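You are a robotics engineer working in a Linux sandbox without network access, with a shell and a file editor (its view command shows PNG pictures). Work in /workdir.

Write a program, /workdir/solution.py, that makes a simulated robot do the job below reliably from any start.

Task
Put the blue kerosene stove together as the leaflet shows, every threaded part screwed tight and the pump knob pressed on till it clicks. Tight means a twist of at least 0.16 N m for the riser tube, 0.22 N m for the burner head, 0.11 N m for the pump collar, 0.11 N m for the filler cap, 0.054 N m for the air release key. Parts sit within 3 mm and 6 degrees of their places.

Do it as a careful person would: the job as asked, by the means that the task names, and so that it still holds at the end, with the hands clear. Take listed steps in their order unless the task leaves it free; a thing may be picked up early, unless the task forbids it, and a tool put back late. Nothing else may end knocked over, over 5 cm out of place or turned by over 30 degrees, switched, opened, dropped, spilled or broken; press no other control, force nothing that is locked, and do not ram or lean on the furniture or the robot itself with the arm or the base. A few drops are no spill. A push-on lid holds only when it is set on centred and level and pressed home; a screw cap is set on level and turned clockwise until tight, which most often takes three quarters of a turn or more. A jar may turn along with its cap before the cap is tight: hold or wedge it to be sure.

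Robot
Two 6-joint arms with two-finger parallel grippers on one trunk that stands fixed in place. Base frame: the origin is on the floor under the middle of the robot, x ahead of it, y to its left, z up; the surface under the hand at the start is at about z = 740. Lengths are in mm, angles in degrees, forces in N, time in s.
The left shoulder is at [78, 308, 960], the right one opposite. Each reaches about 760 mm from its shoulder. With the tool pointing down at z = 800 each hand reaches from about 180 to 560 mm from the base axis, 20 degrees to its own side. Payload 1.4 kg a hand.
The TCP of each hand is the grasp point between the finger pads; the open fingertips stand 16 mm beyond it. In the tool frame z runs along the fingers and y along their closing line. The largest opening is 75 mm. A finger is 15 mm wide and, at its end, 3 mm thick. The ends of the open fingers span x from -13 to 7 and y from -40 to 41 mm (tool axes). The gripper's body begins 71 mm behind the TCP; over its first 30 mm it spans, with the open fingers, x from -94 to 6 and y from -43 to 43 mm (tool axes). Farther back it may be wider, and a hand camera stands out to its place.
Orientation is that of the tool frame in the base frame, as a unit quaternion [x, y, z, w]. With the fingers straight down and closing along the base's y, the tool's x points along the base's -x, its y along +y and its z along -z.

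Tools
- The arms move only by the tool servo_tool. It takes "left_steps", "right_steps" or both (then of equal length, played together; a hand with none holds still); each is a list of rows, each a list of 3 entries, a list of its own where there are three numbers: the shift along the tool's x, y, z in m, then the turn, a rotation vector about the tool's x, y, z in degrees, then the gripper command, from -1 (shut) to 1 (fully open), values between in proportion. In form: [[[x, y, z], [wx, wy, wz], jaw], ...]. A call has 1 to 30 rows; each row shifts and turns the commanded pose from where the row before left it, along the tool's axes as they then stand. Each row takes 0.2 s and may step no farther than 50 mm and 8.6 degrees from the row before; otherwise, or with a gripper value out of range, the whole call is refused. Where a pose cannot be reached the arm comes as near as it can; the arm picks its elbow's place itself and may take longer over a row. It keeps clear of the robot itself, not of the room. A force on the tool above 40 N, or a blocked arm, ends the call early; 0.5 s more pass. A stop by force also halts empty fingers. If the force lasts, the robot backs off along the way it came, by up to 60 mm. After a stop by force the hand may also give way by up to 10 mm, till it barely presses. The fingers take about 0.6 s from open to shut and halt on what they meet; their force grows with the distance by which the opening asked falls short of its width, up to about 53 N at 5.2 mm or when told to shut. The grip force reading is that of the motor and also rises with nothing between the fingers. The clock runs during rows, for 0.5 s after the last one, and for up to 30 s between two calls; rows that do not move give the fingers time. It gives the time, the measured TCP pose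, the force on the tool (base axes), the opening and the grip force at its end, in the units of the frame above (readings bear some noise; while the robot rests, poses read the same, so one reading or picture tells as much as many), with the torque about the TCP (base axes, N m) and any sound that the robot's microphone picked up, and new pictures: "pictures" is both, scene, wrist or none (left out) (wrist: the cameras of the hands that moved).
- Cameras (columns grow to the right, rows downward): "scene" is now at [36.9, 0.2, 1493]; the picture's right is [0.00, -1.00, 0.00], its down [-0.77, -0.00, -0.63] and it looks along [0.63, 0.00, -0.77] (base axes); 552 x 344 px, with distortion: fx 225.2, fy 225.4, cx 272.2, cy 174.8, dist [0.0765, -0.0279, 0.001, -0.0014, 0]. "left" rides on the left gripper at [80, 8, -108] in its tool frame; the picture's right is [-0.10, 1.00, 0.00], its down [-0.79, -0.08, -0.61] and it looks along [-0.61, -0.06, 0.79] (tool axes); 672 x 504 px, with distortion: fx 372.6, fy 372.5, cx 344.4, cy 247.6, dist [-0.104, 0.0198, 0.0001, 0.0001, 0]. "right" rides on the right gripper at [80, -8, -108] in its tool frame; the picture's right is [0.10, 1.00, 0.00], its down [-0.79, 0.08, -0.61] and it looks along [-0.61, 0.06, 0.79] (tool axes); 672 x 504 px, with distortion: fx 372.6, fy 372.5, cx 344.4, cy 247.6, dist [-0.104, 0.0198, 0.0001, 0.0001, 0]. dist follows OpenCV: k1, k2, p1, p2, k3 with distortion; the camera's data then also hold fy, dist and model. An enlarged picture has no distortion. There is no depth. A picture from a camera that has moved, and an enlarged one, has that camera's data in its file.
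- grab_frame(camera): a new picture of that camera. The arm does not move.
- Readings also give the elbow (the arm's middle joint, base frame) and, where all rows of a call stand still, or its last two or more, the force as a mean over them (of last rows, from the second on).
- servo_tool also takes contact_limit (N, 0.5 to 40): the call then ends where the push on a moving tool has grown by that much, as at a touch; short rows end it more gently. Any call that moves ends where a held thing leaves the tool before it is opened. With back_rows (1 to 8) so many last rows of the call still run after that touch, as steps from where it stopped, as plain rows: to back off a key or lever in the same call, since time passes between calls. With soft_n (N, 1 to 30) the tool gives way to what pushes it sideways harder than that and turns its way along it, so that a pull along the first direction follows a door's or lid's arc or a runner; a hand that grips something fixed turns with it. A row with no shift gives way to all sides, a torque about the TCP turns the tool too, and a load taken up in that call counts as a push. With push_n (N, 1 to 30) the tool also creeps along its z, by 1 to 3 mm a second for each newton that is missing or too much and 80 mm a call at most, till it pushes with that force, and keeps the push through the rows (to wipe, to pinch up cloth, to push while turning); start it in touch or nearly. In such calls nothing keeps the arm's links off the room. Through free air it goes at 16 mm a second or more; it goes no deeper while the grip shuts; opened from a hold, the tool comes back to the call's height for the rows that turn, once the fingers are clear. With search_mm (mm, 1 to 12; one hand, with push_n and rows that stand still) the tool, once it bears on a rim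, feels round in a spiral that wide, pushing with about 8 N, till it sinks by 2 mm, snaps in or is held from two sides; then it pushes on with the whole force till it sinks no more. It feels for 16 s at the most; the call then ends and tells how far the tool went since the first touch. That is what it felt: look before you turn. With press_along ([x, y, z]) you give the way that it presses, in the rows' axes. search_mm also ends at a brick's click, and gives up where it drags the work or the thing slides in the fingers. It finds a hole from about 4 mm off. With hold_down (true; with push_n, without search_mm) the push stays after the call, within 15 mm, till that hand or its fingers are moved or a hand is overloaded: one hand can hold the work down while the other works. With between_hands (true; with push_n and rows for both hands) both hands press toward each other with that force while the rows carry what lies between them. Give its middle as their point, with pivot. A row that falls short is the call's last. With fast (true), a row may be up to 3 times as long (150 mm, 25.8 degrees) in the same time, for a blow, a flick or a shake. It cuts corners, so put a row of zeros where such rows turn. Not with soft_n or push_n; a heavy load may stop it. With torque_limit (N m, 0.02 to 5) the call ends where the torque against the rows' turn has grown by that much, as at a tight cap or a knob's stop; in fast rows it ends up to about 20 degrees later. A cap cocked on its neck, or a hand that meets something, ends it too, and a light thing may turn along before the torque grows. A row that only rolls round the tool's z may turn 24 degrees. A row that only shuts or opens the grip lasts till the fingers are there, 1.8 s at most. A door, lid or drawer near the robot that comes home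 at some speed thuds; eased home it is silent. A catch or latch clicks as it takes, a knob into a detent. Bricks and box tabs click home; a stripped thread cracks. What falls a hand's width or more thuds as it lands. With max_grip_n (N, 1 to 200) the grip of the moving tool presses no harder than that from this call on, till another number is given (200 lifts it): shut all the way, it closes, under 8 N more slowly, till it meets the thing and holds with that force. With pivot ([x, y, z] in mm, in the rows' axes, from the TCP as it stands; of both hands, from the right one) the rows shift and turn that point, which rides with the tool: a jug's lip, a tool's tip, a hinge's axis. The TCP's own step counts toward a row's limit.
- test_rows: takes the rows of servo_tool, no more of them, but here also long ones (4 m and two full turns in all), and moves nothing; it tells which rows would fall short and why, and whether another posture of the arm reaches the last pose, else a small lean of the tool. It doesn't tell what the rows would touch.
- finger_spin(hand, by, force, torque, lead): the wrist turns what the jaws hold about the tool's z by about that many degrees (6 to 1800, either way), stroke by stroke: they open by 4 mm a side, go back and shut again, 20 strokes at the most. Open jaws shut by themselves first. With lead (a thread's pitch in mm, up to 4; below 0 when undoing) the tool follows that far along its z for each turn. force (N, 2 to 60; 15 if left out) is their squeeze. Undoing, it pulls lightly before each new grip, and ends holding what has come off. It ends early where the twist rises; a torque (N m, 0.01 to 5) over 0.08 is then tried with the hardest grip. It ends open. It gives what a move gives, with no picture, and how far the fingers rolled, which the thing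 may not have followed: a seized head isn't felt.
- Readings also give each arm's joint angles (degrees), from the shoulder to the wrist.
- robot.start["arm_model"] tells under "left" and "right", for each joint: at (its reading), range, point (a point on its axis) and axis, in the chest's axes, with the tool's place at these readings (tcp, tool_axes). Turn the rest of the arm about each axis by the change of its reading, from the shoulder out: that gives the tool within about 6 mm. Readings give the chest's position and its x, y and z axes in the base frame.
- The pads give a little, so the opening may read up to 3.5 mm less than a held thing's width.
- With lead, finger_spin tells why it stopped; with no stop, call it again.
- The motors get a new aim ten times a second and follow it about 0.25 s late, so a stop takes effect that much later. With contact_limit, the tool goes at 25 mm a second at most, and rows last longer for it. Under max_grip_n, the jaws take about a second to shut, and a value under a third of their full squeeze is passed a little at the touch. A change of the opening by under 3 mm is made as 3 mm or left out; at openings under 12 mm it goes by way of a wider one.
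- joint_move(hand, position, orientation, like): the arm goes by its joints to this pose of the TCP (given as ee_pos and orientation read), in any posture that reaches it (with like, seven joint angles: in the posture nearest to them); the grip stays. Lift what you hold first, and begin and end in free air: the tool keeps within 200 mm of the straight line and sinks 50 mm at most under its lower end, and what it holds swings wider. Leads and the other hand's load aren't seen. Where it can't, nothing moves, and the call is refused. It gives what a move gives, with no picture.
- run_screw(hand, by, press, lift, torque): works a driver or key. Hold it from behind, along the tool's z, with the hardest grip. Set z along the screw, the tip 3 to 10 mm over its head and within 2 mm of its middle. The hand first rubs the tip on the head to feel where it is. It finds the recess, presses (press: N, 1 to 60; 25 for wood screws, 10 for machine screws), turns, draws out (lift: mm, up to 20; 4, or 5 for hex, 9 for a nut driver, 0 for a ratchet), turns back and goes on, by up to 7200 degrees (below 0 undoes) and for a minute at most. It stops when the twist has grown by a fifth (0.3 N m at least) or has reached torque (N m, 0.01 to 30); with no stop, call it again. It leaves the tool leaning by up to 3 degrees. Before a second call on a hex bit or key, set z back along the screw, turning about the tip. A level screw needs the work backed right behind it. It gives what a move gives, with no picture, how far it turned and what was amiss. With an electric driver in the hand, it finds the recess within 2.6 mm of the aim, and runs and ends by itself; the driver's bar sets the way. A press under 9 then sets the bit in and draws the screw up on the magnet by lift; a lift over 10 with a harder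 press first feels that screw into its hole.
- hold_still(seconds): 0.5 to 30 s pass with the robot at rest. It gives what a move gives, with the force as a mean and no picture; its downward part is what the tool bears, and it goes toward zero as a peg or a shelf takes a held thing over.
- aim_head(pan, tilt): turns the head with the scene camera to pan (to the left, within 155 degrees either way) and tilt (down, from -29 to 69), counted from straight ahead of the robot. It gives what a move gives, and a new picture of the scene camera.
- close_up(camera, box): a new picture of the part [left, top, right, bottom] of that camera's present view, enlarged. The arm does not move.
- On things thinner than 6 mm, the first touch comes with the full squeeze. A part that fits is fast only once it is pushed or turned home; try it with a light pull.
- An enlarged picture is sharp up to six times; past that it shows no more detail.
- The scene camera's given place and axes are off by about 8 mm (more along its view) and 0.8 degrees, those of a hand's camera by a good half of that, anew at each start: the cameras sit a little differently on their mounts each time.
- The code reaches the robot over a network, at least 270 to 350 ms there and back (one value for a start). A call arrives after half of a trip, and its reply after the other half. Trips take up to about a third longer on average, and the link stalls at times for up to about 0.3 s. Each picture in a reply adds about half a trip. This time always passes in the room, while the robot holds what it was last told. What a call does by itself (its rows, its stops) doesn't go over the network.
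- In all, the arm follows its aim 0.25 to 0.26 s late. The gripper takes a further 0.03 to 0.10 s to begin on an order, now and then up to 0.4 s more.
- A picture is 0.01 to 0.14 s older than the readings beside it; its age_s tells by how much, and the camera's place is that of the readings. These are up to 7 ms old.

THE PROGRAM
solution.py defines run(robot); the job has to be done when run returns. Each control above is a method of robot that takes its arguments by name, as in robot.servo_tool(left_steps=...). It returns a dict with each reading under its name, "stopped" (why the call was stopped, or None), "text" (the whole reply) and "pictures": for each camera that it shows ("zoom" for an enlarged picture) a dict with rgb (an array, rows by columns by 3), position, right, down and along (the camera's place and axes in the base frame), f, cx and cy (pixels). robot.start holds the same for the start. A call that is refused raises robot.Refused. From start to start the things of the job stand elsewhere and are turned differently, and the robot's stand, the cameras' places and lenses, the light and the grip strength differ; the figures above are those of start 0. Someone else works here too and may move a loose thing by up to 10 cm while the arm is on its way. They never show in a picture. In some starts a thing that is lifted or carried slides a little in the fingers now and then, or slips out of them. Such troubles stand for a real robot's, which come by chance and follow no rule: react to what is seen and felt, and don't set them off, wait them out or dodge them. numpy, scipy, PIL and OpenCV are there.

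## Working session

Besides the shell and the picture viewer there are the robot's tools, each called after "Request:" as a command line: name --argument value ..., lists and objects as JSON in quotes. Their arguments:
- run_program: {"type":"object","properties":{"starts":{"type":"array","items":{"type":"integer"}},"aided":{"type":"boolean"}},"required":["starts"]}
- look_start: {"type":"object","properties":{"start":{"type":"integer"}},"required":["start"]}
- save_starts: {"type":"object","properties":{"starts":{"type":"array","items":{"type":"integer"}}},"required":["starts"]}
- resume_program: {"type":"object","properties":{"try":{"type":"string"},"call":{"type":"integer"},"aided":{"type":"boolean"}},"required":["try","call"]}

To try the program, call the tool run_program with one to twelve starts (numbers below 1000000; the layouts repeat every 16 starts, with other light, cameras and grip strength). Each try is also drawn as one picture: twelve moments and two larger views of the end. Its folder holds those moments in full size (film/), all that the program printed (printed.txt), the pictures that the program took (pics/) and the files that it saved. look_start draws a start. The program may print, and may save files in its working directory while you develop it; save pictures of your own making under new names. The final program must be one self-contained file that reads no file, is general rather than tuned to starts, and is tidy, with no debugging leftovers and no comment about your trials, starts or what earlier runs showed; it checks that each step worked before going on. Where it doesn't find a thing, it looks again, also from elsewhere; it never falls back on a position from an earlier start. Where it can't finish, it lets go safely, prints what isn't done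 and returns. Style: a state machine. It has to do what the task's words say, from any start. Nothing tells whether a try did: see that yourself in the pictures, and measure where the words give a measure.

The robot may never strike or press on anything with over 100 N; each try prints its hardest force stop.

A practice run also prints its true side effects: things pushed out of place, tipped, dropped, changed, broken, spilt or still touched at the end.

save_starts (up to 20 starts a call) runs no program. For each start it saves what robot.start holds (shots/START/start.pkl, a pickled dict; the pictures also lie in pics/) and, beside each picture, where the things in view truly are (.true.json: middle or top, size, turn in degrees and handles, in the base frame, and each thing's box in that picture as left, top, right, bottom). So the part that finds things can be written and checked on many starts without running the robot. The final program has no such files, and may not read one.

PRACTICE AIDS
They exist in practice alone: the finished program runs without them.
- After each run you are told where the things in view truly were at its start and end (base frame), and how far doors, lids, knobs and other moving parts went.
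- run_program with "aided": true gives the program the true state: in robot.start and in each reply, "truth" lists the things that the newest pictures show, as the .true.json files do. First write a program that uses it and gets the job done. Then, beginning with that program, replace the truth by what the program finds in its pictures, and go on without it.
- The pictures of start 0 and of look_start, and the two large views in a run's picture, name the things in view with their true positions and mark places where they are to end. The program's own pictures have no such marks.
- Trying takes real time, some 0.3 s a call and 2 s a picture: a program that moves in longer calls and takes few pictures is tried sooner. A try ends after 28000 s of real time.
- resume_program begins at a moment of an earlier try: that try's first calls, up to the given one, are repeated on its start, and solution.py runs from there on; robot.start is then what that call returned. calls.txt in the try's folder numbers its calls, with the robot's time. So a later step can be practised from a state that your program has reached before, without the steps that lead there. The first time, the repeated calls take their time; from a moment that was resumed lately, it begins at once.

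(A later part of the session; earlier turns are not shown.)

```bash
cd /workdir; cat src/k_fitting.py src/l_job.py xp1.py
```

```text
from j_skills import *


# ---------------------------------------------------------------------------
# Fitting a held part to the stove
# ---------------------------------------------------------------------------

SEARCH_GRID = pixel_grid((0, 0), 20, 0.2)


def likeliest_offset(misses, sight, slack):
    """Where a part most likely goes in, counted from where it is seen to, given the offsets at which it did not."""
    spread = (SEARCH_GRID @ sight[:2] / 0.7) ** 2 + (SEARCH_GRID @ (-sight[1], sight[0]) / 0.5) ** 2
    odds = (1 + spread / 3) ** -2.5
    for miss in misses:
        odds *= 1 - 0.9 * np.exp(-(np.linalg.norm(SEARCH_GRID - miss[:2], axis=-1) / slack) ** 4)
    odds = cv2.GaussianBlur(odds, (0, 0), slack / 0.4)
    return np.r_[SEARCH_GRID.reshape(-1, 2)[odds.argmax()], 0]


class Fitting:
    """The work of one hand on one part at its seat; goal is where the part has to go, as last measured."""

    def __init__(self, grasp, seat):
        self.hand, self.part, self.width, self.seat = grasp.hand, grasp.thing, grasp.width, seat
        self.bench = self.hand.bench
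        goals = seatings(self.hand, self.part, seat, self.part.local, self.width)
        if not goals:
            raise Trouble(f'the seat of the {seat.kind.name} is out of reach')
        step = seat.kind.period or 15
        self.span = min(15 * (len(goals) - 1), 210) // step * step
        self.goal = goals[int(len(goals) - 1 - self.span / 15) // 2 if seat.torque else 0]
        self.grip = self.taken = self.part.local
        self.sight = None

    def tool(self, height, turned=0.0, aside=0 * UP):
        return shifted(self.goal @ flat_pose(height * UP, -turned), aside) @ inverse(self.grip)

    @property
    def foot(self):
        return apply(self.hand.frame, self.grip[:3, 3])

    @property
    def offset(self):
        """Where the part's foot is, counted from its seat."""
        return self.foot - self.goal[:3, 3]

    def measure(self, resting=None):
        """Find the part and the tank in the same pictures; resting is the height at which it is known to touch."""
        hand, tank = self.hand, self.bench.tank
        check_hold(hand, self.width)
        wide, near = hand.look(), hand.look(self.part.place + 5 * UP, 1.8 if self.part.kind.reach > 45 else 2.2)
        if not hand.inspect([wide, near], self.taken):
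            raise Trouble(f'the {self.part.kind.name} does not show in the fingers')
        self.grip, yaw = self.part.local, yaw_of(self.goal) - yaw_of(tank.frame)
        fit = self.bench.sight_tank([wide, near])
        if not fit:
            raise Trouble('the tank is not in sight')
        seen = hand.frame @ inverse(wide.tool) @ fit.frame
        self.goal = seen @ flat_pose(self.seat.local[:3, 3], yaw)
        line = self.foot - apply(hand.frame @ inverse(wide.tool), wide.eye)
        self.sight = unit(line * (1, 1, 0))
        self.note('measured')  # dev
        if resting is not None and abs(self.offset[2] - resting) < 2:
            self.goal = shifted(self.goal, 0.7 * (self.offset[2] - resting) * line / line[2])

    def note(self, word):  # dev
        DEV.say(word, self.offset, lean_of(self.hand.frame @ self.grip), self.hand.width, DEV.truth(self.part.kind.name, self.seat.local[:2, 3]))  # dev

    def hover(self):
        self.hand.travel(self.tool(self.seat.clear + HOVER))
        self.measure()

    def lower(self, height, force, step=3.0):
        self.hand.press(self.hand.line(self.tool(height), step), force)
        self.note(f'lower {height:.0f} {force}')  # dev

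    def poise(self, height, aside=0 * UP):
        """Go just above a height, such that the shoulder alone can bring the part down to it."""
        hand = self.hand
        joints = hand.joints_for(self.tool(height, 0, aside))
        above = joints - SHOULDER_ONLY * self.lift_for(joints, 8)
        hand.follow(hand.line(hand.tool_for(above), 8)[:-1] + [above])
        self.note('poised')  # dev

    def lift_for(self, joints, height):
        """The shoulder's turn that lifts the part by height."""
        return math.degrees(height / -joint_twists(self.hand.base, joints, self.foot)[0][1, 2])

    def peck(self, height, aside):
        """Set the part down at a height and stir it lightly; returns where it landed, or None if it sank in."""
        hand, target = self.hand, self.goal[:3, 3] + aside + height * UP
        for _ in range(4):
            joints = hand.fine_joints(self.grip[:3, 3], target)
            above, low = joints.copy(), self.offset[2] < height + 2
            above[1] = joints[1] - self.lift_for(joints, 5) if low else hand.joints[1]
            hand.point_wrist(above)
            wrist = (hand.fine_joints(self.grip[:3, 3], target) - hand.joints) * WRIST_ONLY
            DEV.say('  wrist', wrist[3:5], self.offset[2] - height)  # dev
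            if norm(wrist) < 0.11 and self.offset[2] > height + 1:
                break
        hand.land(joints, 2.5)
        landed = self.foot
        self.note('  landed')  # dev
        if self.offset[2] > height - 2:
            hand.stir(0.6)
            self.note('  stirred')  # dev
        return landed if self.offset[2] > height - 2 else None

    def enter(self, height, aside=0 * UP, tries=9):
        """Find the way in at the height where the part meets its mate."""
        self.poise(height, aside)
        misses = []
        for count in range(tries):
            mouth = self.goal[:3, 3] + aside
            shift = likeliest_offset([miss - mouth for miss in misses], self.sight, self.seat.slack)
            DEV.say(' peck', count, shift[:2])  # dev
            misses.append(self.peck(height, aside + shift))
            if misses[-1] is None:
                return True
            if count % 3 == 0:
                self.measure(height)
                if self.offset[2] < height - 2:
                    return True
        return False

    def stroke(self, height, force, start, end, again=True):
        """Turn the part about the seat's axis, again after a new grip; returns the twist that holds it back (N m)."""
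        hand = self.hand
        forth = [hand.joints_for(self.tool(height, angle)) for angle in np.linspace(start, end, int((end - start) / 21) + 2)]
        back = forth[-2::-1] + forth[:1] if again else []
        orders = hand.orders(back + forth[1:] + forth[-1:])
        rows = []
        if again:
            rows += hand.rows([hand.joints + hand.sag])
            rows += hand.rows([hand.order], min(2 * self.part.kind.radius + 14, OPEN))
            rows += hand.rows(orders[:len(back)], fast=True)
        rows += hand.rows([hand.order], 0)
        rows += hand.rows([order + hand.load_for(order, -force * UP) for order in orders[len(back):]], fast=True)
        hand.send(rows, fast=True, max_grip_n=self.squeeze)
        return (forth[-1] - hand.joints)[5] * STIFFNESS[5] / 1000

    def leave(self):
        """Let go, back away and see whether the part sits in its place."""
        hand, part, bench = self.hand, self.part, self.bench
        yaw = yaw_of(hand.frame @ self.grip) - yaw_of(bench.tank.frame)
        part.local, part.carrier = flat_pose(self.seat.local[:3, 3], yaw), bench.tank
        hand.let_go(max(self.width, 2 * part.kind.radius * bool(self.seat.torque)) + 14)
        withdraw(hand, 45)
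        hand.send(hand.rows([hand.order] * 2, OPEN), max_grip_n=200)
        wide, near = hand.look(), hand.look(apply(part.frame, part.kind.middle), 1.5 if part.kind.reach > 45 else 2.2)
        tank = bench.sight_tank([wide, near])
        if tank:
            others = wide.gripper + [(thing.kind.shapes, tank.frame @ inverse(bench.tank.frame) @ thing.frame)
                                     for thing in bench.things if thing is not part]
            fit = fit_body([wide, near], part.kind.shapes, tank.frame @ part.local, [1, 1, 4, 2, 2, 15], 8, TABLE, others)
            DEV.say('SITS', part.kind.name, twist_between(part.local, inverse(tank.frame) @ fit.frame), fit.support, DEV.truth(part.kind.name, part.local[:2, 3]))  # dev
from k_fitting import *


# ---------------------------------------------------------------------------
# The job, as a state machine
# ---------------------------------------------------------------------------

SEATS = [Seat(RISER, pose(30.7 * UP), 7.5, torque=0.16),
         Seat(CUP, pose(76 * UP), 11.7),
         Seat(HEAD, pose(78 * UP), 9.5, torque=0.22),
         Seat(INNER_CAP, pose(110.7 * UP), 13.3),
         Seat(OUTER_CAP, pose(110.7 * UP), 7.6, clear=18),
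         *(Seat(LEG, SOCKETS[index] @ pose(-33.8 * UP), 33.8, 0.6) for index in (0, 2, 1)),
         Seat(RING, pose(153.4 * UP), 10.5, 2.0),
         Seat(FILLER_CAP, pose(NECK - 10 * UP), 10, torque=0.11),
         Seat(KEY, pose(NECK + 6.8 * UP), 7.2, torque=0.054),
         Seat(PLUNGER, pose(BARREL - 62 * UP), 62, 0.6),
         Seat(COLLAR, pose(BARREL - 10 * UP), 10, torque=0.11, clear=50),
         Seat(KNOB, pose(BARREL + 25 * UP), 12)]


class Job:
    def __init__(self, robot):
        self.bench = Bench(robot)
        self.left, self.right = self.hands = [Hand(robot, side, self.bench) for side in SIDES]
        self.seats = list(SEATS)

    def use(self, hand):
        """Get the other hand out of this one's way."""
        for other in self.hands:
            if other is not hand:
                other.park()
        return hand

    def survey(self):
        for hand in self.hands:
            hand.jump(hand.parking)
        for aim in HEAD_AIMS:
            self.bench.survey(aim)
            if self.bench.rack and len(self.bench.loose) == len(LOOSE_KINDS):
                return self.calibrate
        return self.calibrate

    def look_round(self, hand, views):
        point = apply(self.bench.tank.frame, TANK.middle)
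        for distance, roll, lean, pitch in views:
            if self.use(hand).visit(point, distance, roll, lean, pitch):
                view = hand.look()
                self.bench.sight_tank([view])
                self.bench.refresh(view)

    def calibrate(self):
        before = self.bench.tank.frame
        for hand in self.hands:
            hand.travel(pose((330, hand.sign * 300, 985), tool_axes(0)), 50)
            hand.find_fingers(hand.look())
            point = apply(self.bench.tank.frame, TANK.middle)
            for distance, roll in ((330, 0), (300, -hand.sign * 50)):
                if self.use(hand).visit(point, distance, roll):
                    self.bench.sight_tank([hand.look()])
        self.bench.realign(before)
        return self.clear_way

    def relay(self, part, taker, keep_off=np.zeros((0, 4))):
        for _ in range(4):
            plan = relay_plan(self.hands, part, taker, keep_off)
            if not plan:
                raise Trouble(f'the {part.kind.name} is out of reach')
            self.use(plan[0].hand)
            if sight_before_grasp(plan[0]):
                take(plan[0])
                return put_down(*plan)

    def clear_way(self):
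        self.haul, in_way = haul_plan(self.bench, *self.hands)
        DEV.say('haul', self.haul.at(1)[:2, 3], self.haul.bow, [part.kind.name for part in in_way])  # dev
        if not in_way:
            return self.move_tank
        part = min(in_way, key=lambda part: norm(part.place - self.right.base))
        self.relay(part, self.left if part.kind is RING else self.right, self.haul.swept)
        return self.clear_way

    def move_tank(self):
        grip_tank(self.bench, self.haul)
        drag_tank(self.bench, self.haul)
        release_tank(self.hands)
        for hand in self.hands:
            self.look_round(hand, ((270, -80, 0, 0), (250, 0, 0, 10), (270, 80, 0, 0)))
        DEV.say('tank', self.bench.tank.place, yaw_of(self.bench.tank.frame), DEV.truth('tank'))  # dev
        return self.fetch if norm(self.bench.tank.place - self.haul.at(1)[:3, 3]) < 20 else self.clear_way

    def fetch(self):
        if not self.seats:
            return None
        seat, bench = self.seats[0], self.bench
        DEV.say('=====', seat.kind.name)  # dev
        parts = [leg for leg in bench.legs if leg.carrier is bench.rack] if seat.kind is LEG else [bench.parts[seat.kind]]
        grasp = next(filter(None, (grasp_for_seat(self.hands, part, seat) for part in parts)), None)
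        if not grasp:
            self.relay(parts[0], self.left if seat.kind is RING else self.right)
            return self.fetch
        self.use(grasp.hand)
        if not sight_before_grasp(grasp):
            return self.fetch
        take(grasp)
        self.grasp = grasp
        return self.fit

    def fit(self):
        fitting = Fitting(self.grasp, self.seats[0])
        fitting.hover()
        fitting.insert()
        if fitting.seat.torque:
            fitting.screw()
        fitting.leave()
        self.seats.pop(0)
        return self.fetch


def run(robot):
    robot = DEV.begin(robot)  # dev
    job = Job(robot)
    state = job.survey
    while state:
        try:
            state = state()
        except Exception as trouble:  # dev
            import traceback; DEV.say('TROUBLE', repr(trouble), '' if isinstance(trouble, Trouble) else traceback.format_exc())  # dev
            if state not in (job.fetch, job.fit): break  # dev
            for hand in job.hands:  # dev
                if hand.held: hand.held.set(pose((0, 0, 0))); hand.go(shifted(hand.frame, 30 * UP)); hand.travel(pose((260, hand.sign * 520, 800), tool_axes(hand.sign * 40)))  # dev
                hand.let_go(OPEN); withdraw(hand)  # dev
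            job.seats.pop(0); state = job.fetch  # dev
import traceback, devlog
GROUP={208:'A',212:'A',218:'B',220:'B',210:'L',216:'L',221:'L',215:'F',223:'F',211:'P',213:'P',217:'P',0:'A',4:'B',2:'L',7:'F',3:'P'}
def feel(f,height,aside):
    hand=f.hand
    hand.place_at(f.tool(height+4,0,aside),f.grip[:3,3],1.5,6); f.note(' feel from')
    hand.send(hand.rows([hand.joints+hand.sag]))
    r=hand.robot.servo_tool(**{hand.side+'_steps':hand.rows([hand.order]*3)},push_n=8,search_mm=4,press_along=(hand.frame[:3,:3].T@-UP).tolist())
    hand.read(r); hand.halt(); f.note(' FELT'); hand.anchor(); f.note(' anchored')
    return f.offset[2]<height-2
def out(f,height,aside=0*UP):
    f.hand.go(shifted(f.hand.frame,(height+9-f.offset[2])*UP),step=6); f.note(' out')
def trials(f,height,aside=0*UP):
    ok=f.enter(height,aside); DEV.say('RESULT peck',f.part.kind.name,ok)
    if ok:
        f.measure(); centre=f.offset*(1,1,0)
    else: centre=aside
    across=np.cross(UP,f.sight)
    for d in (1.1*across,-1.6*across,-1.1*f.sight) if ok else ():
        out(f,height); f.poise(height,centre); m=f.peck(height,centre+d); DEV.say('RESULT capture',f.part.kind.name,d[:2],m is None)
    for d in (0*UP,2.5*toward(DEV.start*70)):
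        out(f,height); DEV.say('RESULT feel',f.part.kind.name,d[:2],feel(f,height,centre+d))
    out(f,height); f.measure()
def get_in(f,height,aside=0*UP):
    ok=f.enter(height,aside); DEV.say('RESULT peck',f.part.kind.name,ok)
    if not ok:
        out(f,height); ok=feel(f,height,aside); DEV.say('RESULT feel after',ok)
    if not ok: out(f,height); raise Trouble('no way in')
def screw(f,wreck):
    hand,seat=f.hand,f.seat
    f.squeeze={RISER:10,HEAD:8,KEY:10}.get(seat.kind,8); top=f.offset[2]; hits=0
    for n in range(13):
        h=max(top-(n+.5)*f.span/360*1.2,0) if n<2 else max(min(h,f.offset[2]+1.5),f.offset[2]-1.5)-.3
        tw=f.stroke(h,2.0 if n<2 else .5,0,f.span,n>0); f.note(f' stroke {n} {h:.1f} tw {tw:.2f} grip {hand.reply[hand.side+"_grip_force"]}')
        if tw>.13: break
    h=f.offset[2]; at=f.span
    # back off along the stroke with open fingers, then raise the twist in steps
    hand.let_go(2*seat.kind.radius+14)
    t=DEV.truth(seat.kind.name,seat.local[:2,3]); back=f.span
    if seat.kind.period and t!='-':
        yaw=t[4]+yaw_of(f.bench.tank.frame)-yaw_of(f.goal); at=(-yaw)%seat.kind.period
    else: at=0
    hand.follow([hand.joints_for(f.tool(h,a)) for a in np.linspace(f.span,at,10)[1:]],fast=True)
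    hand.shut(max_grip_n=200); f.note(' gripped'); r0=hand.joints[5]; f.squeeze=200
    top=(1.6 if wreck else 1.8*seat.torque+.03); T=.06
    for n in range(22):
        o=hand.order.copy(); o[5]=hand.joints[5]+hand.sag[5]+hand.friction[5]+T/.1745+.3
        hand.send(hand.rows([o,o])); tw=(hand.order-hand.joints-hand.sag-hand.friction)[5]*.1745
        DEV.say(f' twist {tw:.2f} rolled {hand.joints[5]-r0:.1f} w {hand.width}',DEV.truth(seat.kind.name,seat.local[:2,3])[2:],DEV.truth('tank')[2:3])
        if tw>top or abs(hand.joints[5]-r0)>100: break
        T=max(tw,0)*1.3+.12
def ask(job,seat):
    bench=job.bench
    for _ in range(5):
        parts=[leg for leg in bench.legs if leg.carrier is bench.rack] if seat.kind is LEG else [bench.parts[seat.kind]]
        grasp=next(filter(None,(grasp_for_seat(job.hands,part,seat) for part in parts)),None)
        if not grasp: job.relay(parts[0],job.left if seat.kind is RING else job.right); continue
        job.use(grasp.hand)
        if sight_before_grasp(grasp): take(grasp); return grasp
    raise Trouble('no grasp')
def see_rod(job,hand):
    bench=job.bench; rod=bench.parts[PLUNGER]; t=DEV.truth(PLUNGER.name,BARREL[:2])
    if t!='-' and t[3]>125: rod.local=pose((*BARREL[:2],t[3]-99))
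    for roll in (-50,50):
        if job.use(hand).visit(apply(bench.tank.frame,BARREL+20*UP),210,roll,0,20):
            wide=hand.look(); near=hand.look(apply(bench.tank.frame,BARREL+20*UP),2.5); tank=bench.sight_tank([wide,near])
            if tank:
                others=wide.gripper+[(TANK.shapes,tank.frame)]
                fit=fit_body([wide,near],PLUNGER.shapes,tank.frame@rod.local,[.3,.3,2,3,3,.01],8,TABLE,others)
                rod.local=inverse(tank.frame)@fit.frame; DEV.say('rod',apply(rod.local,99*UP)-BARREL,fit.support,fit.count,DEV.truth(PLUNGER.name,BARREL[:2]))
    return apply(rod.local,99*UP)
def do(job,seat,trial=False,wreck=False):
    bench=job.bench; kind=seat.kind; DEV.say('=====',kind.name)
    try:
        if kind in (COLLAR,KNOB): top=see_rod(job,job.right)
        if kind is COLLAR: seat.clear=top[2]-seat.local[2,3]
        if kind is KNOB: seat.local=pose(top-12*UP)
        if kind is KEY:
            t=DEV.truth(FILLER_CAP.name,NECK[:2])
            if t!='-': seat.local[2,3]=t[2]+16.8; bench.parts[FILLER_CAP].local[2,3]=t[2]
        f=Fitting(ask(job,seat),seat); hand=f.hand; f.hover()
        if kind is COLLAR:
            aside=bench.tank.frame[:3,:3]@((top-BARREL)*(1,1,0)); get_in(f,seat.clear-11,aside); f.lower(seat.entry+9,0)
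        if trial: trials(f,seat.entry)
        get_in(f,seat.entry)
        if kind is KNOB:
            f.measure(); q=hand.joints.copy(); last=0
            for F in (4,8,12,16,20,25,30,35):
                hand.send(hand.rows([q+hand.sag+hand.load_for(q,-x*UP) for x in np.linspace(last,F,4)[1:]])); last=F
                f.note(f' press {F} {hand.reply[hand.side+"_wrist_force"]}')
                if hand.reply.get('heard') or hand.reply['stopped']: break
            hand.send(hand.rows(np.linspace(hand.order,hand.joints+hand.sag,6)[1:]))
        else:
            f.lower(-4 if kind is PLUNGER else 0,2.0,4)
            if f.offset[2]>1.5: hand.stir(1.2); f.note(' stir')
            if not trial and kind is not PLUNGER: f.measure()
        if seat.torque: screw(f,wreck)
        f.leave()
        return True
    except Exception as trouble:
        DEV.say('TROUBLE',repr(trouble),'' if isinstance(trouble,Trouble) else traceback.format_exc())
        for hand in job.hands:
            if hand.held:
                hand.go(shifted(hand.frame,45*UP)); hand.travel(pose((260,hand.sign*520,800+hand.held.kind.height),tool_axes(hand.sign*40))); hand.held.set(pose((0,0,0)))
            hand.send(hand.rows([hand.order]*2,OPEN),max_grip_n=200)
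def run(robot):
    devlog.Log.limit=720; robot=DEV.begin(robot); job=Job(robot); state=job.survey; S={s.kind:s for s in SEATS}; g=GROUP[DEV.start]
    try:
        for _ in range(14):
            if state==job.fetch: break
            try: state=state()
            except Lost as lost: DEV.say('LOST',repr(lost)); state=job.survey if state!=job.move_tank else job.clear_way
        DEV.say(robot.test_rows(right_steps=[[[0,0,0],[0,0,0],1]])['text'][:300]) if DEV.start==208 else None
        w=DEV.start%2==1
        if g=='A': do(job,S[RISER],True) and do(job,S[CUP],True) and do(job,S[HEAD],False,True)
        if g=='B': do(job,S[RISER]) and do(job,S[CUP]) and do(job,S[HEAD],DEV.start==218) and do(job,S[INNER_CAP]) and do(job,S[OUTER_CAP],True)
        if g=='L': all([do(job,s,i==2) for i,s in enumerate(SEATS[5:8])]) and do(job,S[RING])
        if g=='F': do(job,S[FILLER_CAP],True) and do(job,S[KEY],True,True)
        if g=='P': do(job,S[PLUNGER],DEV.start!=211) and do(job,S[COLLAR],False,DEV.start==217) and do(job,S[KNOB])
    except devlog.Cut: DEV.say('CUT')
    except Exception: DEV.say(traceback.format_exc())
```

```bash
cd /workdir; cat src/i_plans.py src/j_skills.py
```

```text
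from h_hand import *


# ---------------------------------------------------------------------------
# Choosing grasps, free spots and the tank's way
# ---------------------------------------------------------------------------

PITCHES = (0, 10, 20, 28, 35, 42, 48)
HOVER = 18.0


class Grasp:
    """A way to hold a thing: local is the tool's pose in the thing's frame."""

    def __init__(self, hand, thing, hold, width, pitch):
        self.hand, self.thing, self.width, self.pitch = hand, thing, width, pitch
        self.local = hold @ pose(rotation=tool_axes(0, pitch)) @ pose(-PINCH)
        self.jaw = min(width + 26, OPEN)
        self.back = max(50.0, thing.kind.height - hold[2, 3] + 32)

    @property
    def tool(self):
        return self.thing.frame @ self.local

    def before(self, distance):
        return self.tool @ pose(-distance * UP)

    @property
    def lifted(self):
        return shifted(self.tool, 42 * UP) if self.thing.carrier else self.before(self.back)


def grasps(hand, thing, pitches=PITCHES):
    """The ways in which the hand can take the thing from where it stands, the most natural first."""
    posts, found = hand.bench.posts([thing]), []
    for hold, width in thing.kind.holds:
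        for pitch in pitches:
            grasp = Grasp(hand, thing, hold, width, pitch)
            stops = (grasp.tool, grasp.before(grasp.back / 2), grasp.before(grasp.back), grasp.lifted)
            if all(hand.reaches(tool, 1) for tool in stops):
                gap = min(hand.gap(tool, hand.outline(grasp.jaw), posts) for tool in stops)
                if gap > 3:
                    roll = hand.joints_for(grasp.tool)[5]
                    found.append((abs(pitch) + 0.15 * abs(roll) + 3 * max(14 - gap, 0), grasp))
    return [grasp for _, grasp in sorted(found, key=lambda pair: pair[0])]


class Seat:
    """A part's place in the tank's frame. It meets its mate entry above there, and goes in if no more than slack
    off; it is free of everything at clear; torque makes it tight."""

    def __init__(self, kind, local, entry, slack=1.0, torque=0.0, clear=0.0):
        self.kind, self.local, self.entry, self.slack, self.torque = kind, local, entry, slack, torque
        self.clear = max(clear, entry)
        self.yaws = (0,) if kind is LEG else range(0, 360, 90 if kind is RING else 15)


def placings(hand, frame, yaws, grip, width, heights, without):
    """Poses of a held part at frame, turned by one of yaws, that the hand can bring it to from heights above."""
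    posts, outline, found = hand.bench.posts(without), hand.outline(width + 10), []
    for yaw in yaws:
        goal = frame @ flat_pose((0, 0, 0), yaw)
        tools = [shifted(goal, height * UP) @ inverse(grip) for height in heights]
        if all(hand.reaches(tool, 1) for tool in tools):
            gap = hand.gap(tools[0], outline, posts)
            if gap > -1:
                found.append((goal, hand.joints_for(tools[0])[5], gap))
    return found


def stroke_range(options):
    """Of the placings of a threaded part, the longest run of neighbouring rolls."""
    runs = []
    for option in sorted((option for option in options if option[2] > 4), key=lambda option: option[1]):
        if not runs or option[1] - runs[-1][-1][1] > 24:
            runs.append([])
        runs[-1].append(option)
    return max(runs, key=len, default=[])


def seatings(hand, part, seat, grip, width):
    """Poses in which the hand can bring a part to its seat, the best first."""
    frame = hand.bench.tank.frame @ seat.local
    heights = (0 if seat.torque else 4, seat.clear + HOVER)
    options = placings(hand, frame, seat.yaws, grip, width, heights, [part])
    if seat.torque:
        run = stroke_range(options)
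        return [goal for goal, _, _ in run] if len(run) > max(part.kind.period, 75) / 15 else []
    return [goal for goal, _, _ in sorted(options, key=lambda option: 0.1 * abs(option[1]) - min(option[2], 12))]


def grasp_for_seat(hands, part, seat):
    """A grasp in which a hand can take the part straight to its seat, or None."""
    for hand in sorted(hands, key=lambda hand: norm(part.place - hand.base)):
        useless = set()
        for grasp in grasps(hand, part, (0,) if seat.torque else PITCHES):
            sort = (grasp.pitch, round(yaw_of(grasp.local)) if part.kind is LEG else 0)
            if sort not in useless and seatings(hand, part, seat, inverse(grasp.local), grasp.width):
                return grasp
            useless.add(sort)


def free_spots(bench, part, taker, keep_off):
    """Places on the table where the taker could pick the part up from straight above, the best first."""
    posts = np.vstack([bench.posts([part]), keep_off])
    found = []
    for x in range(250, 520, 25):
        for y in range(-550, 600, 25):
            spot = vec(x, y, TABLE)
            if 250 < norm((spot - taker.base)[:2]) < 440 and x - part.kind.radius > 225:
                gap = gap_between(np.r_[spot, part.kind.radius][None], posts)
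                if gap > 30:
                    found.append((0.1 * norm(spot - part.place) - min(gap, 75), spot))
    return [spot for _, spot in sorted(found, key=lambda pair: pair[0])]


def relay_plan(hands, part, taker, keep_off=np.zeros((0, 4))):
    """A grasp and a pose on the table that bring the part within the taker's easy reach, or None."""
    spots = free_spots(taker.bench, part, taker, keep_off)
    for hand in sorted(hands, key=lambda hand: norm(part.place - hand.base)):
        for grasp in grasps(hand, part)[:3]:
            for spot in [spot for spot in spots if 240 < norm((spot - hand.base)[:2]) < 560][:12]:
                options = placings(hand, pose(spot), range(0, 360, 30), inverse(grasp.local), grasp.width + 10,
                                   (0, 40), [part])
                options = [option for option in options if option[2] > 8]
                if options:
                    return grasp, min(options, key=lambda option: abs(option[1]))[0]


WORK_PLACES = [(332, 40, -92), (320, 52, -90), (338, 36, -102), (355, 18, -105), (345, 30, -115), (372, 0, -120)]
BASE_POSTS = TANK.posts[:4]


class Haul:
    """A way for the tank from where it stands to a work place, bowed to the side by bow."""

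    def __init__(self, start, place, bow):
        self.start, self.bow = start @ pose(TANK.middle), bow
        self.twist = twist_between(self.start, standing(place) @ pose(TANK.middle))
        self.length = norm(self.twist[:3]) + abs(bow) + 2 * abs(self.twist[5])
        self.frames = [self.at(part) for part in np.linspace(0, 1, 9)]
        self.swept = np.vstack([np.c_[apply(frame, BASE_POSTS[:, :3]), BASE_POSTS[:, 3]] for frame in self.frames])
        self.grips, self.righting = {}, {}

    def at(self, part):
        aside = vec(0, self.bow * math.sin(math.pi * part), 0)
        return shifted(nudged(self.start, self.twist * part), aside) @ pose(-TANK.middle)

    def gap_to(self, thing):
        return gap_between(np.c_[self.swept[:, :2], np.full(len(self.swept), TABLE), self.swept[:, 3]], thing.posts)

    def choose_grip(self, hand, holds, pitches, posts, righting):
        """The most upright grip that the hand can keep all the way; righting, it ends upright."""
        outline = hand.outline(45)
        for pitch in pitches:
            for hold in holds:
                local = hold @ pose(rotation=tool_axes(0, pitch)) @ pose(-PINCH)
                self.grips[hand], self.righting[hand] = local, pitch * righting
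                tools = [self.tool(hand, local, part) for part in np.linspace(0, 1, 9)]
                tools.append(tools[0] @ pose(-45 * UP))
                if all(hand.reaches(tool, 2) and hand.gap(tool, outline, posts) > 10 for tool in tools):
                    return True
        return False

    def tool(self, hand, grip, part):
        return self.at(part) @ grip @ nudged(np.eye(4), vec(0, 0, 0, 0, part * self.righting[hand], 0), PINCH)


def haul_plan(bench, left, right):
    """The way that disturbs the least, with the loose parts that stand in it, or None."""
    rack = [thing for thing in bench.things if bench.rack in (thing, thing.carrier)]
    posts = np.vstack([TRUNK] + [thing.posts for thing in rack])
    options = []
    for rank, place in enumerate(WORK_PLACES):
        for bow in (0, 18, 36, -18, -36, -70, -105):
            haul = Haul(bench.tank.frame, place, bow)
            room = haul.gap_to(bench.rack)
            in_way = [part for part in bench.loose if haul.gap_to(part) < 20]
            if room > 12:
                options.append((30 * len(in_way) + 8 * rank + 0.1 * abs(bow) + 3 * max(32 - room, 0), haul, in_way))
    socket = [SOCKETS[2] @ flat_pose(-12 * UP, yaw) for yaw in (180, 90)]
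    natural = heading(apply(bench.tank.frame, BARREL) - right.base) - yaw_of(bench.tank.frame)
    barrel = [flat_pose(BARREL - 7 * UP, natural + yaw) for yaw in (0, -15, 15)]
    for _, haul, in_way in sorted(options, key=lambda option: option[0]):
        if (haul.choose_grip(left, socket, (0, 15, 25, 35, 45, 55), posts, True)
                and haul.choose_grip(right, barrel, (35, 45, 55), posts, False)):
            return haul, in_way
from i_plans import *


# ---------------------------------------------------------------------------
# Taking, putting down and hauling
# ---------------------------------------------------------------------------

class Lost(Trouble):
    """A thing is not where it was thought to be."""


def sight_before_grasp(grasp):
    """Go before the part and look at it; False if it has moved so far that the grasp must be chosen anew."""
    hand, part, planned = grasp.hand, grasp.thing, grasp.tool
    bench = hand.bench
    hand.travel(grasp.before(grasp.back), grasp.jaw)
    view = hand.look()
    if part.carrier is bench.rack:
        found = bench.sight(bench.rack, [view], 6) or bench.find_rack([view], bench.rack.place) and bench.sight(bench.rack, [view])
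    else:
        found = part in bench.refresh(view, part) and bench.sight(part, [view])
    if not found:
        raise Lost(f'the {part.kind.name} is not in sight')
    change = twist_between(planned, grasp.tool)
    DEV.say('before', hand.side, part.kind.name, grasp.pitch, hand.joints[5], change)  # dev
    return norm(change[:3]) < 20 and norm(change[3:]) < 15 and hand.reaches(grasp.tool)


def check_hold(hand, width):
    if not -4.5 < hand.width - width < 2.5:
        raise Lost(f'the fingers stand at {hand.width} mm instead of {width}')


def take(grasp):
    hand, part, lifted = grasp.hand, grasp.thing, grasp.lifted
    start = hand.frame @ inverse(grasp.tool)
    hand.follow(hand.line(grasp.before(grasp.back - 14), 8))
    hand.place_at(grasp.tool, PINCH, 2.0, 10)
    hand.shut()
    DEV.say('shut', hand.width, hand.miss(grasp.tool, PINCH))  # dev
    check_hold(hand, grasp.width)
    slip = twist_between(pose(PINCH), inverse(hand.frame) @ grasp.tool @ pose(PINCH)) * vec(1, 0, 1, 0, 1, 0)
    lifted = shifted(hand.frame, lifted[:3, 3] - grasp.tool[:3, 3])
    part.local, part.carrier = nudged(inverse(grasp.local), slip, PINCH), hand
    hand.go(lifted, step=12)
    check_hold(hand, grasp.width)


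def withdraw(hand, distance=50.0):
    """Back away from what stands between the open fingers."""
    ways = (shifted(hand.frame, distance * UP), hand.frame @ pose(-distance * UP))
    hand.go(next((tool for tool in ways if hand.reaches(tool)), ways[-1]), step=14)


def put_down(grasp, spot):
    hand, part = grasp.hand, grasp.thing
    hand.travel(shifted(spot, 35 * UP) @ inverse(part.local))
    check_hold(hand, grasp.width)
    hand.press(hand.line(shifted(spot, 8 * UP) @ inverse(part.local), 12)
               + hand.line(shifted(spot, -2 * UP) @ inverse(part.local), 4, start=shifted(spot, 8 * UP) @ inverse(part.local)), 1.0)
    part.set(standing([*part.place[:2], yaw_of(part.frame)]))
    hand.let_go(grasp.width + 20)
    withdraw(hand, grasp.back - 5)
    DEV.say('put', part.kind.name, part.place, DEV.truth(part.kind.name))  # dev


def play_together(orders_of, jaw=None):
    counts = np.max([hand.row_counts(orders) for hand, orders in orders_of.items()], 0)
    return play_rows({hand: hand.rows(orders, jaw, counts) for hand, orders in orders_of.items()})


def grip_tank(bench, haul):
    list(haul.grips)[1].park()
    for hand, local in haul.grips.items():
        hand.travel(bench.tank.frame @ local @ pose(-45 * UP), 45)
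        if not bench.sight_tank([hand.look()]) or norm(bench.tank.place - haul.at(0)[:3, 3]) > 15:
            raise Lost('the tank is not where it was')
        hand.place_at(bench.tank.frame @ local, PINCH, 2.5, 12)
    play_together({hand: [hand.order] * 2 for hand in haul.grips}, 0)
    DEV.say('tank grips', [hand.width for hand in haul.grips])  # dev


def drag_tank(bench, haul):
    """Slide the tank along its way with both hands, each pulling as hard as it must to keep up."""
    grips = {hand: inverse(haul.at(0)) @ hand.frame for hand in haul.grips}
    forces = {hand: vec(0, 0, 1 if hand.sign > 0 else 5) for hand in grips}

    def tool(hand, part):
        return shifted(haul.tool(hand, grips[hand], part), 2 * UP)
    done = 0.0
    for step in range(24):
        misses = {hand: hand.miss(tool(hand, done), PINCH) for hand in grips}
        worst = max(norm(miss) for miss in misses.values())
        if min(hand.width for hand in grips) < 8 or done == 1 and (worst < 12 or step > 18):
            break
        ahead = min(1.0, done + np.clip(60 - 2 * worst, 0, min(48, 12 + 12 * step)) / haul.length)
        orders = {}
        for hand, force in forces.items():
            force += 0.7 * hand.force_for(misses[hand])
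            force[:] = np.r_[force[:2] * min(1, 10 / (norm(force[:2]) + 1e-9)), np.clip(force[2], -2, 14)]
            path = [hand.joints_for(tool(hand, part)) for part in np.linspace(done, ahead, 5)[1:]]
            orders[hand] = [joints + hand.sag + hand.load_for(joints, force) for joints in path]
        going = play_together(orders)
        DEV.say('drag', float(ahead), list(forces.values()), list(misses.values()), DEV.truth('tank'))  # dev
        if not going:
            break
        done = ahead
    play_together({hand: np.linspace(hand.order, hand.joints_for(shifted(hand.frame, -2 * UP)) + hand.sag, 5)[1:]
                   for hand in grips})
    held = [hand.frame @ inverse(haul.tool(hand, grip, done)) @ haul.at(done) for hand, grip in grips.items() if hand.width > 8]
    bench.tank.loosen(10, 4, held[0] if held else None)


def release_tank(hands):
    play_together({hand: [hand.joints + hand.sag] * 3 for hand in hands}, 50)
    for hand in hands:
        withdraw(hand, 60)
```

```bash
cd /workdir; cat src/g_bench.py src/c_search.py
```

```text
from f_belief import *


# ---------------------------------------------------------------------------
# The things on the table
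# ---------------------------------------------------------------------------

LOOSE_KINDS = (HEAD, CUP, RISER, FILLER_CAP, COLLAR, KEY, INNER_CAP, OUTER_CAP, KNOB, RING)
FIRM_KINDS = (RISER, CUP, HEAD, FILLER_CAP, COLLAR)
HEAD_AIMS = ((0, 56), (-25, 50), (25, 50), (0, 66), (0, 42))
TRUNK = np.array([(0, y, 1500, 148) for y in (-50, 0, 50)], float)
TILES = [vec(x, y, TABLE + 20) for y in (-290, 340) for x in (380, 650)]


class Trouble(Exception):
    """A step did not work out."""


def zoomed(robot, camera, lens, at, magnify):
    half = vec(lens.width, lens.height) / magnify / 2
    middle = np.clip(lens.project(at), half, vec(lens.width, lens.height) - half)
    box = [int(round(edge)) for edge in np.r_[middle - half, middle + half]]
    return View(robot.close_up(camera=camera, box=box)['pictures']['zoom'])


class Tank(Thing):
    """The tank's place (x, y, yaw) is among the unknowns of the belief."""

    def __init__(self, belief, frame):
        self.kind, self.carrier, self.belief = TANK, None, belief
        self.loosen(15, 4, frame)

    def loosen(self, shift, turning, frame=None):
        frame = self.frame if frame is None else frame
        self.unknowns = self.belief.add([*frame[:2, 3], yaw_of(frame)], [shift, shift, turning])

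    @property
    def frame(self):
        return standing(self.belief.values[self.unknowns])


def standing(place):
    return flat_pose((place[0], place[1], TABLE), place[2])


class Bench:
    """The things on the table, as far as they are known."""

    def __init__(self, robot):
        self.robot, self.belief = robot, Belief()
        self.tank = self.rack = None
        self.parts, self.legs = {}, []
        self.scene_error = np.zeros(3)

    @property
    def things(self):
        return [thing for thing in (self.tank, self.rack, *self.legs, *self.parts.values()) if thing]

    @property
    def loose(self):
        return [thing for kind, thing in self.parts.items() if kind in LOOSE_KINDS and thing.carrier is None]

    def posts(self, without=()):
        return np.vstack([TRUNK] + [thing.posts for thing in self.things if thing not in without])

    def bodies(self, without=()):
        return [(thing.kind.shapes, thing.frame) for thing in self.things if thing not in without]

    def overview(self, aim):
        view = View(self.robot.aim_head(pan=aim[0], tilt=aim[1])['pictures']['scene'])
        view.frame = shifted(view.told, -self.scene_error)
        DEV.view(view, self)  # dev
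        return view

    def tile(self, wide, middle, across=720):
        magnify = wide.width * norm(middle - wide.eye) / (wide.focal[0] * across)
        view = zoomed(self.robot, 'scene', wide, middle, min(magnify, 6))
        view.frame = shifted(view.told, -self.scene_error)
        DEV.view(view, self)  # dev
        return view

    def find_tank(self, wide):
        matches = Search(wide, []).candidates(TANK)
        if matches and matches[0][0] > 0.3:
            frame = matches[0][1]
            view = self.tile(wide, apply(frame, TANK.middle), 520)
            fit = fit_body([view], TANK.shapes, frame, [10, 10, 0.1, 0.01, 0.01, 4], 18, TABLE)
            return standing([*fit.frame[:2, 3], yaw_of(fit.frame)]) if fit.support > 0.45 else None

    def find_rack(self, views, near=None):
        """Look for the rack with what stands in it."""
        contents = [thing for thing in self.legs if thing.carrier is self.rack]
        kind = loaded_rack([leg.local for leg in contents] if self.rack else RACK_LEGS)
        hidden = self.bodies([self.rack, *contents, self.parts.get(PLUNGER), *self.loose])
        matches = [match for view in views for match in Search(view, view.gripper + hidden).candidates(kind, near, 220)]
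        quality, frame = max(matches, key=lambda match: match[0], default=(0, None))
        if quality > GOOD_MATCH and self.rack:
            self.rack.set(frame)
        elif quality > GOOD_MATCH:
            self.rack = Thing(RACK, frame)
            self.legs = [Thing(LEG, local, self.rack) for local in RACK_LEGS]
            self.parts[PLUNGER] = Thing(PLUNGER, RACK_PLUNGER, self.rack)
        return quality > GOOD_MATCH

    def survey(self, aim):
        """Look over the whole table with the head's camera; returns the kinds of loose parts that it shows."""
        wide = self.overview(aim)
        if not self.tank:
            frame = self.find_tank(wide)
            if frame is None:
                return []
            self.tank = Tank(self.belief, frame)
        views = [self.tile(wide, middle) for middle in TILES]
        self.find_rack(views, self.rack and self.rack.place)
        searches = [Search(view, self.bodies(self.loose)) for view in views]
        offers = []
        for kind in LOOSE_KINDS:
            if kind not in self.parts or self.parts[kind].carrier is None:
                matches = [match for search in searches for match in search.candidates(kind)]
                offers.append((kind, distinct(matches)))
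        chosen = share_out(offers, wide.eye)[1]
        for kind, frame in chosen.items():
            self.parts.setdefault(kind, Thing(kind, frame)).set(frame)
        return list(chosen)

    def realign(self, before):
        """Carry the head camera's findings along with the tank, which it had seen at before."""
        error = before[:3, 3] - self.tank.place
        self.scene_error += error
        for thing in (self.rack, *self.loose):
            thing.set(shifted(thing.frame, -error))

    def refresh(self, view, wanted=None):
        """Bring the places of the loose parts in a hand's view up to date; returns those that it shows."""
        search = Search(view, view.gripper + self.bodies(self.loose))
        offers = []
        for thing in self.loose:
            kind, shows = thing.kind, search.shows(thing) and norm(thing.place - view.eye) < 480
            if shows or thing is wanted:
                matches = [search.closest(kind, thing.place, 22, yaw_of(thing.frame))] if shows else []
                if not shows or matches[0][0] < 0.75:
                    matches += [(quality - 0.05, frame) for quality, frame in search.candidates(kind, thing.place)]
                offers.append((kind, distinct(matches)))
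        unseen = [(apply(thing.frame, thing.kind.middle), thing.kind.radius)
                  for thing in self.loose if thing.kind not in dict(offers)]
        chosen = share_out(offers, view.eye, unseen)[1]
        DEV.say('refresh', [(k.name[-6:], round(float(m[0][0]), 2) if m else 0, round(norm(chosen[k][:3, 3] - self.parts[k].place)) if k in chosen else None) for k, m in offers])  # dev
        for kind, frame in chosen.items():
            self.parts[kind].set(frame)
        return [self.parts[kind] for kind in chosen]

    def sight(self, thing, views, shift=4.0, turning=5.0):
        """Fit a thing that stands on the table in views from one place, and learn from it about the arm."""
        view, frozen, middle = views[0], views[0].frame, pose(thing.kind.middle)
        upright = (LEG,) if thing is self.rack else FIRM_KINDS
        contents = [part for part in self.things if part.carrier is thing and part.kind in upright]
        shapes = thing.kind.shapes + [shape.moved(part.local) for part in contents for shape in part.kind.shapes]
        unknowns = thing.unknowns if thing is self.tank else self.belief.add(
            [*thing.place[:2], yaw_of(thing.frame)], [50, 50, 20 if thing.kind.period else 0.01])

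        def predict(values):
            return frozen @ inverse(view.place(values)) @ standing(values[unknowns]) @ middle
        index = np.r_[view.unknowns, unknowns]
        guess = predict(self.belief.values)
        if thing is self.tank:
            doubt = self.belief.doubt(predict, index)
            reach = max(2.5 * math.sqrt(np.trace(doubt[:3, :3])), 5)
        else:
            doubt = self.belief.doubt(predict, view.unknowns)
            doubt += np.diag(vec(shift, shift, 0, 0, 0, turning * bool(thing.kind.period)) ** 2)
            reach = 1.5 * shift
        others = view.gripper + self.bodies([thing, *contents])
        fit = fit_body(views, shapes, guess @ inverse(middle), 4 * doubt, reach, TABLE, others, guess[:3, 3])
        DEV.say('sight', thing.kind.name, round(reach, 1), twist_between(guess, fit.frame @ middle), round(fit.support, 2), fit.count)  # dev
        if fit.support > 0.5:
            self.belief.observe(predict, index, fit.frame @ middle, fit.information)
            if thing is not self.tank:
                thing.set(standing(self.belief.values[unknowns]))
            return fit

    def sight_tank(self, views):
        """Fit the tank, searching the first view for it if it is not where it was."""
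        fit = self.sight(self.tank, views)
        if not fit:
            matches = Search(views[0], views[0].gripper).candidates(TANK, self.tank.place, 300)
            if matches and matches[0][0] > 0.45:
                self.tank.loosen(10, 4, matches[0][1])
                fit = self.sight(self.tank, views)
        return fit
from c_models import *


# ---------------------------------------------------------------------------
# Searching a picture for parts that stand on the table
# ---------------------------------------------------------------------------

TABLE = 740.0
GOOD_MATCH = 0.6


def pixel_grid(middle, count, step):
    line = np.arange(-count, count + 1) * step
    return np.stack(np.meshgrid(line + middle[0], line + middle[1]), -1)


class Search:
    """Looks for the shapes of parts among the colours of a view, leaving out what the bodies in hidden cover."""

    def __init__(self, view, hidden):
        self.view = view
        pixels = np.stack(np.meshgrid(np.arange(2, view.width, 4), np.arange(2, view.height, 4)), -1)
        material = cast(hidden, view.eye, view.rays(pixels), TABLE)[1].reshape(pixels.shape[:2])
        clear = cv2.erode((material == WOOD).astype(np.float32), np.ones((3, 3)))
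        self.clear = cv2.resize(clear, (view.width, view.height))
        self.clear[[0, -1]] = self.clear[:, [0, -1]] = 0

    def spots(self, kind):
        """Places on the table where a patch of the kind's colour shows, and how wide each patch is."""
        mask = (self.view.likeness[kind.material] * self.clear > 0.5).astype(np.uint8)
        _, _, boxes, middles = cv2.connectedComponentsWithStats(cv2.morphologyEx(mask, cv2.MORPH_CLOSE, np.ones((3, 3))))
        for box, point in zip(boxes[1:], self.view.on_level(middles[1:], TABLE + kind.middle[2]) if mask.any() else ()):
            scale = norm(point - self.view.eye) / self.view.focal[0]
            if box[4] * scale ** 2 > 0.3 * kind.radius ** 2 and max(box[2:4]) * scale < 6 * kind.reach + 120:
                yield point - UP * kind.middle[2], max(box[2:4]) * scale

    def shows(self, thing):
        """Whether the thing would be in plain sight where it is thought to be."""
        middle, radius = apply(thing.frame, thing.kind.middle), thing.kind.radius
        points = middle + [0.7 * radius * toward(angle) for angle in range(0, 360, 45)]
        steep = unit(self.view.eye - middle)[2] > 0.55 and (middle - self.view.eye) @ self.view.frame[:3, 2] > 40
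        return steep and sample(self.clear, self.view.project(points)).mean() > 0.8

    def match(self, kind, frame, span):
        """How well the kind matches at best within span of frame, and where."""
        view, middle = self.view, apply(frame, kind.middle)
        centre, scale = view.project(middle), view.focal[0] / ((middle - view.eye) @ view.frame[:3, 2])
        step = kind.reach * scale / 22
        inner, outer = pixel_grid(centre, 28, step), pixel_grid(centre, 29 + int(span * scale / step), step)
        drawn = cast([(kind.shapes, frame)], view.eye, view.rays(inner), TABLE - 0.5)[1].reshape(inner.shape[:2])
        body = (drawn > WOOD).astype(np.float32)
        margin = 3 if step > 0.8 else 5
        ring = cv2.dilate(body, np.ones((margin + 4,) * 2)) - cv2.dilate(body, np.ones((margin,) * 2))
        clear = sample(self.clear, outer)

        def total(mask, material=None):
            image = clear if material is None else sample(view.likeness[material], outer) * clear
            return cv2.matchTemplate(image, mask.astype(np.float32), cv2.TM_CCORR)
        shown = {material: total(drawn == material) for material in set(np.unique(drawn)) & set(view.likeness) - {WOOD}}
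        weights = {material: (np.maximum(area, 0) + 1) ** -0.5 for material, area in shown.items()}
        filled = sum(total(drawn == material, material) * weights[material] for material in shown)
        filled = filled / (sum(shown[material] * weights[material] for material in shown) + 0.1)
        around = total(ring) + 1
        spilt = (0.6 * total(ring, kind.material) + 0.4 * (around - total(ring, WOOD))) / around
        share = total(body) / (body.sum() + 1)
        quality = (filled - spilt) * (0.85 + 0.15 * share) * (share > 0.45)
        best = np.array(np.unravel_index(quality.argmax(), quality.shape))
        found = view.on_level(centre + (best[::-1] - (len(quality) - 1) / 2) * step, middle[2])[0]
        return quality.max(), shifted(frame, found - middle)

    def closest(self, kind, place, span, yaw=None):
        """The best match about a place, near that yaw or at any."""
        yaws = np.arange(0, max(kind.period, 1), 15) if yaw is None else [yaw]
        trials = [flat_pose(place, yaw) @ pose(-kind.middle * (1, 1, 0)) for yaw in yaws]
        quality, frame = max((self.match(kind, trial, span) for trial in trials), key=lambda pair: pair[0])
        for spread in (6, 3) if kind.period else (0,):
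            trials = [frame @ flat_pose((0, 0, 0), yaw) for yaw in {-spread, 0, spread}]
            quality, frame = max((self.match(kind, trial, 0.2 * kind.reach) for trial in trials), key=lambda pair: pair[0])
        return quality, frame

    def candidates(self, kind, near=None, within=150.0):
        """Matches of the kind, the best first."""
        found = []
        for place, width in self.spots(kind):
            if (near is None or norm((place - near)[:2]) < within + width / 2) and 150 < place[0] < 950:
                found.append(self.closest(kind, place, max(width / 2 - kind.radius, 0) + 0.5 * kind.reach))
        return sorted(found, key=lambda pair: -pair[0])


def distinct(matches):
    """The best few matches, each at a place of its own."""
    kept = []
    for quality, frame in sorted(matches, key=lambda match: -match[0]):
        if all(norm(frame[:3, 3] - other[:3, 3]) > 18 for _, other in kept):
            kept.append((quality, frame))
    return kept[:3]


def share_out(offers, eye, taken=()):
    """The best choice of at most one match (quality, frame) per kind such that no two claim the same patch."""
    if not offers:
        return 0.0, {}
    (kind, matches), rest = offers[0], offers[1:]
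    best = share_out(rest, eye, taken)
    for quality, frame in matches:
        middle = apply(frame, kind.middle)
        apart = [norm(np.cross(middle - other, unit(middle - eye))) > 0.6 * (kind.radius + radius)
                 for other, radius in taken]
        if quality > GOOD_MATCH and all(apart):
            worth, chosen = share_out(rest, eye, (*taken, (middle, kind.radius)))
            if worth + quality - 0.3 > best[0]:
                best = worth + quality - 0.3, {**chosen, kind: frame}
    return best
```

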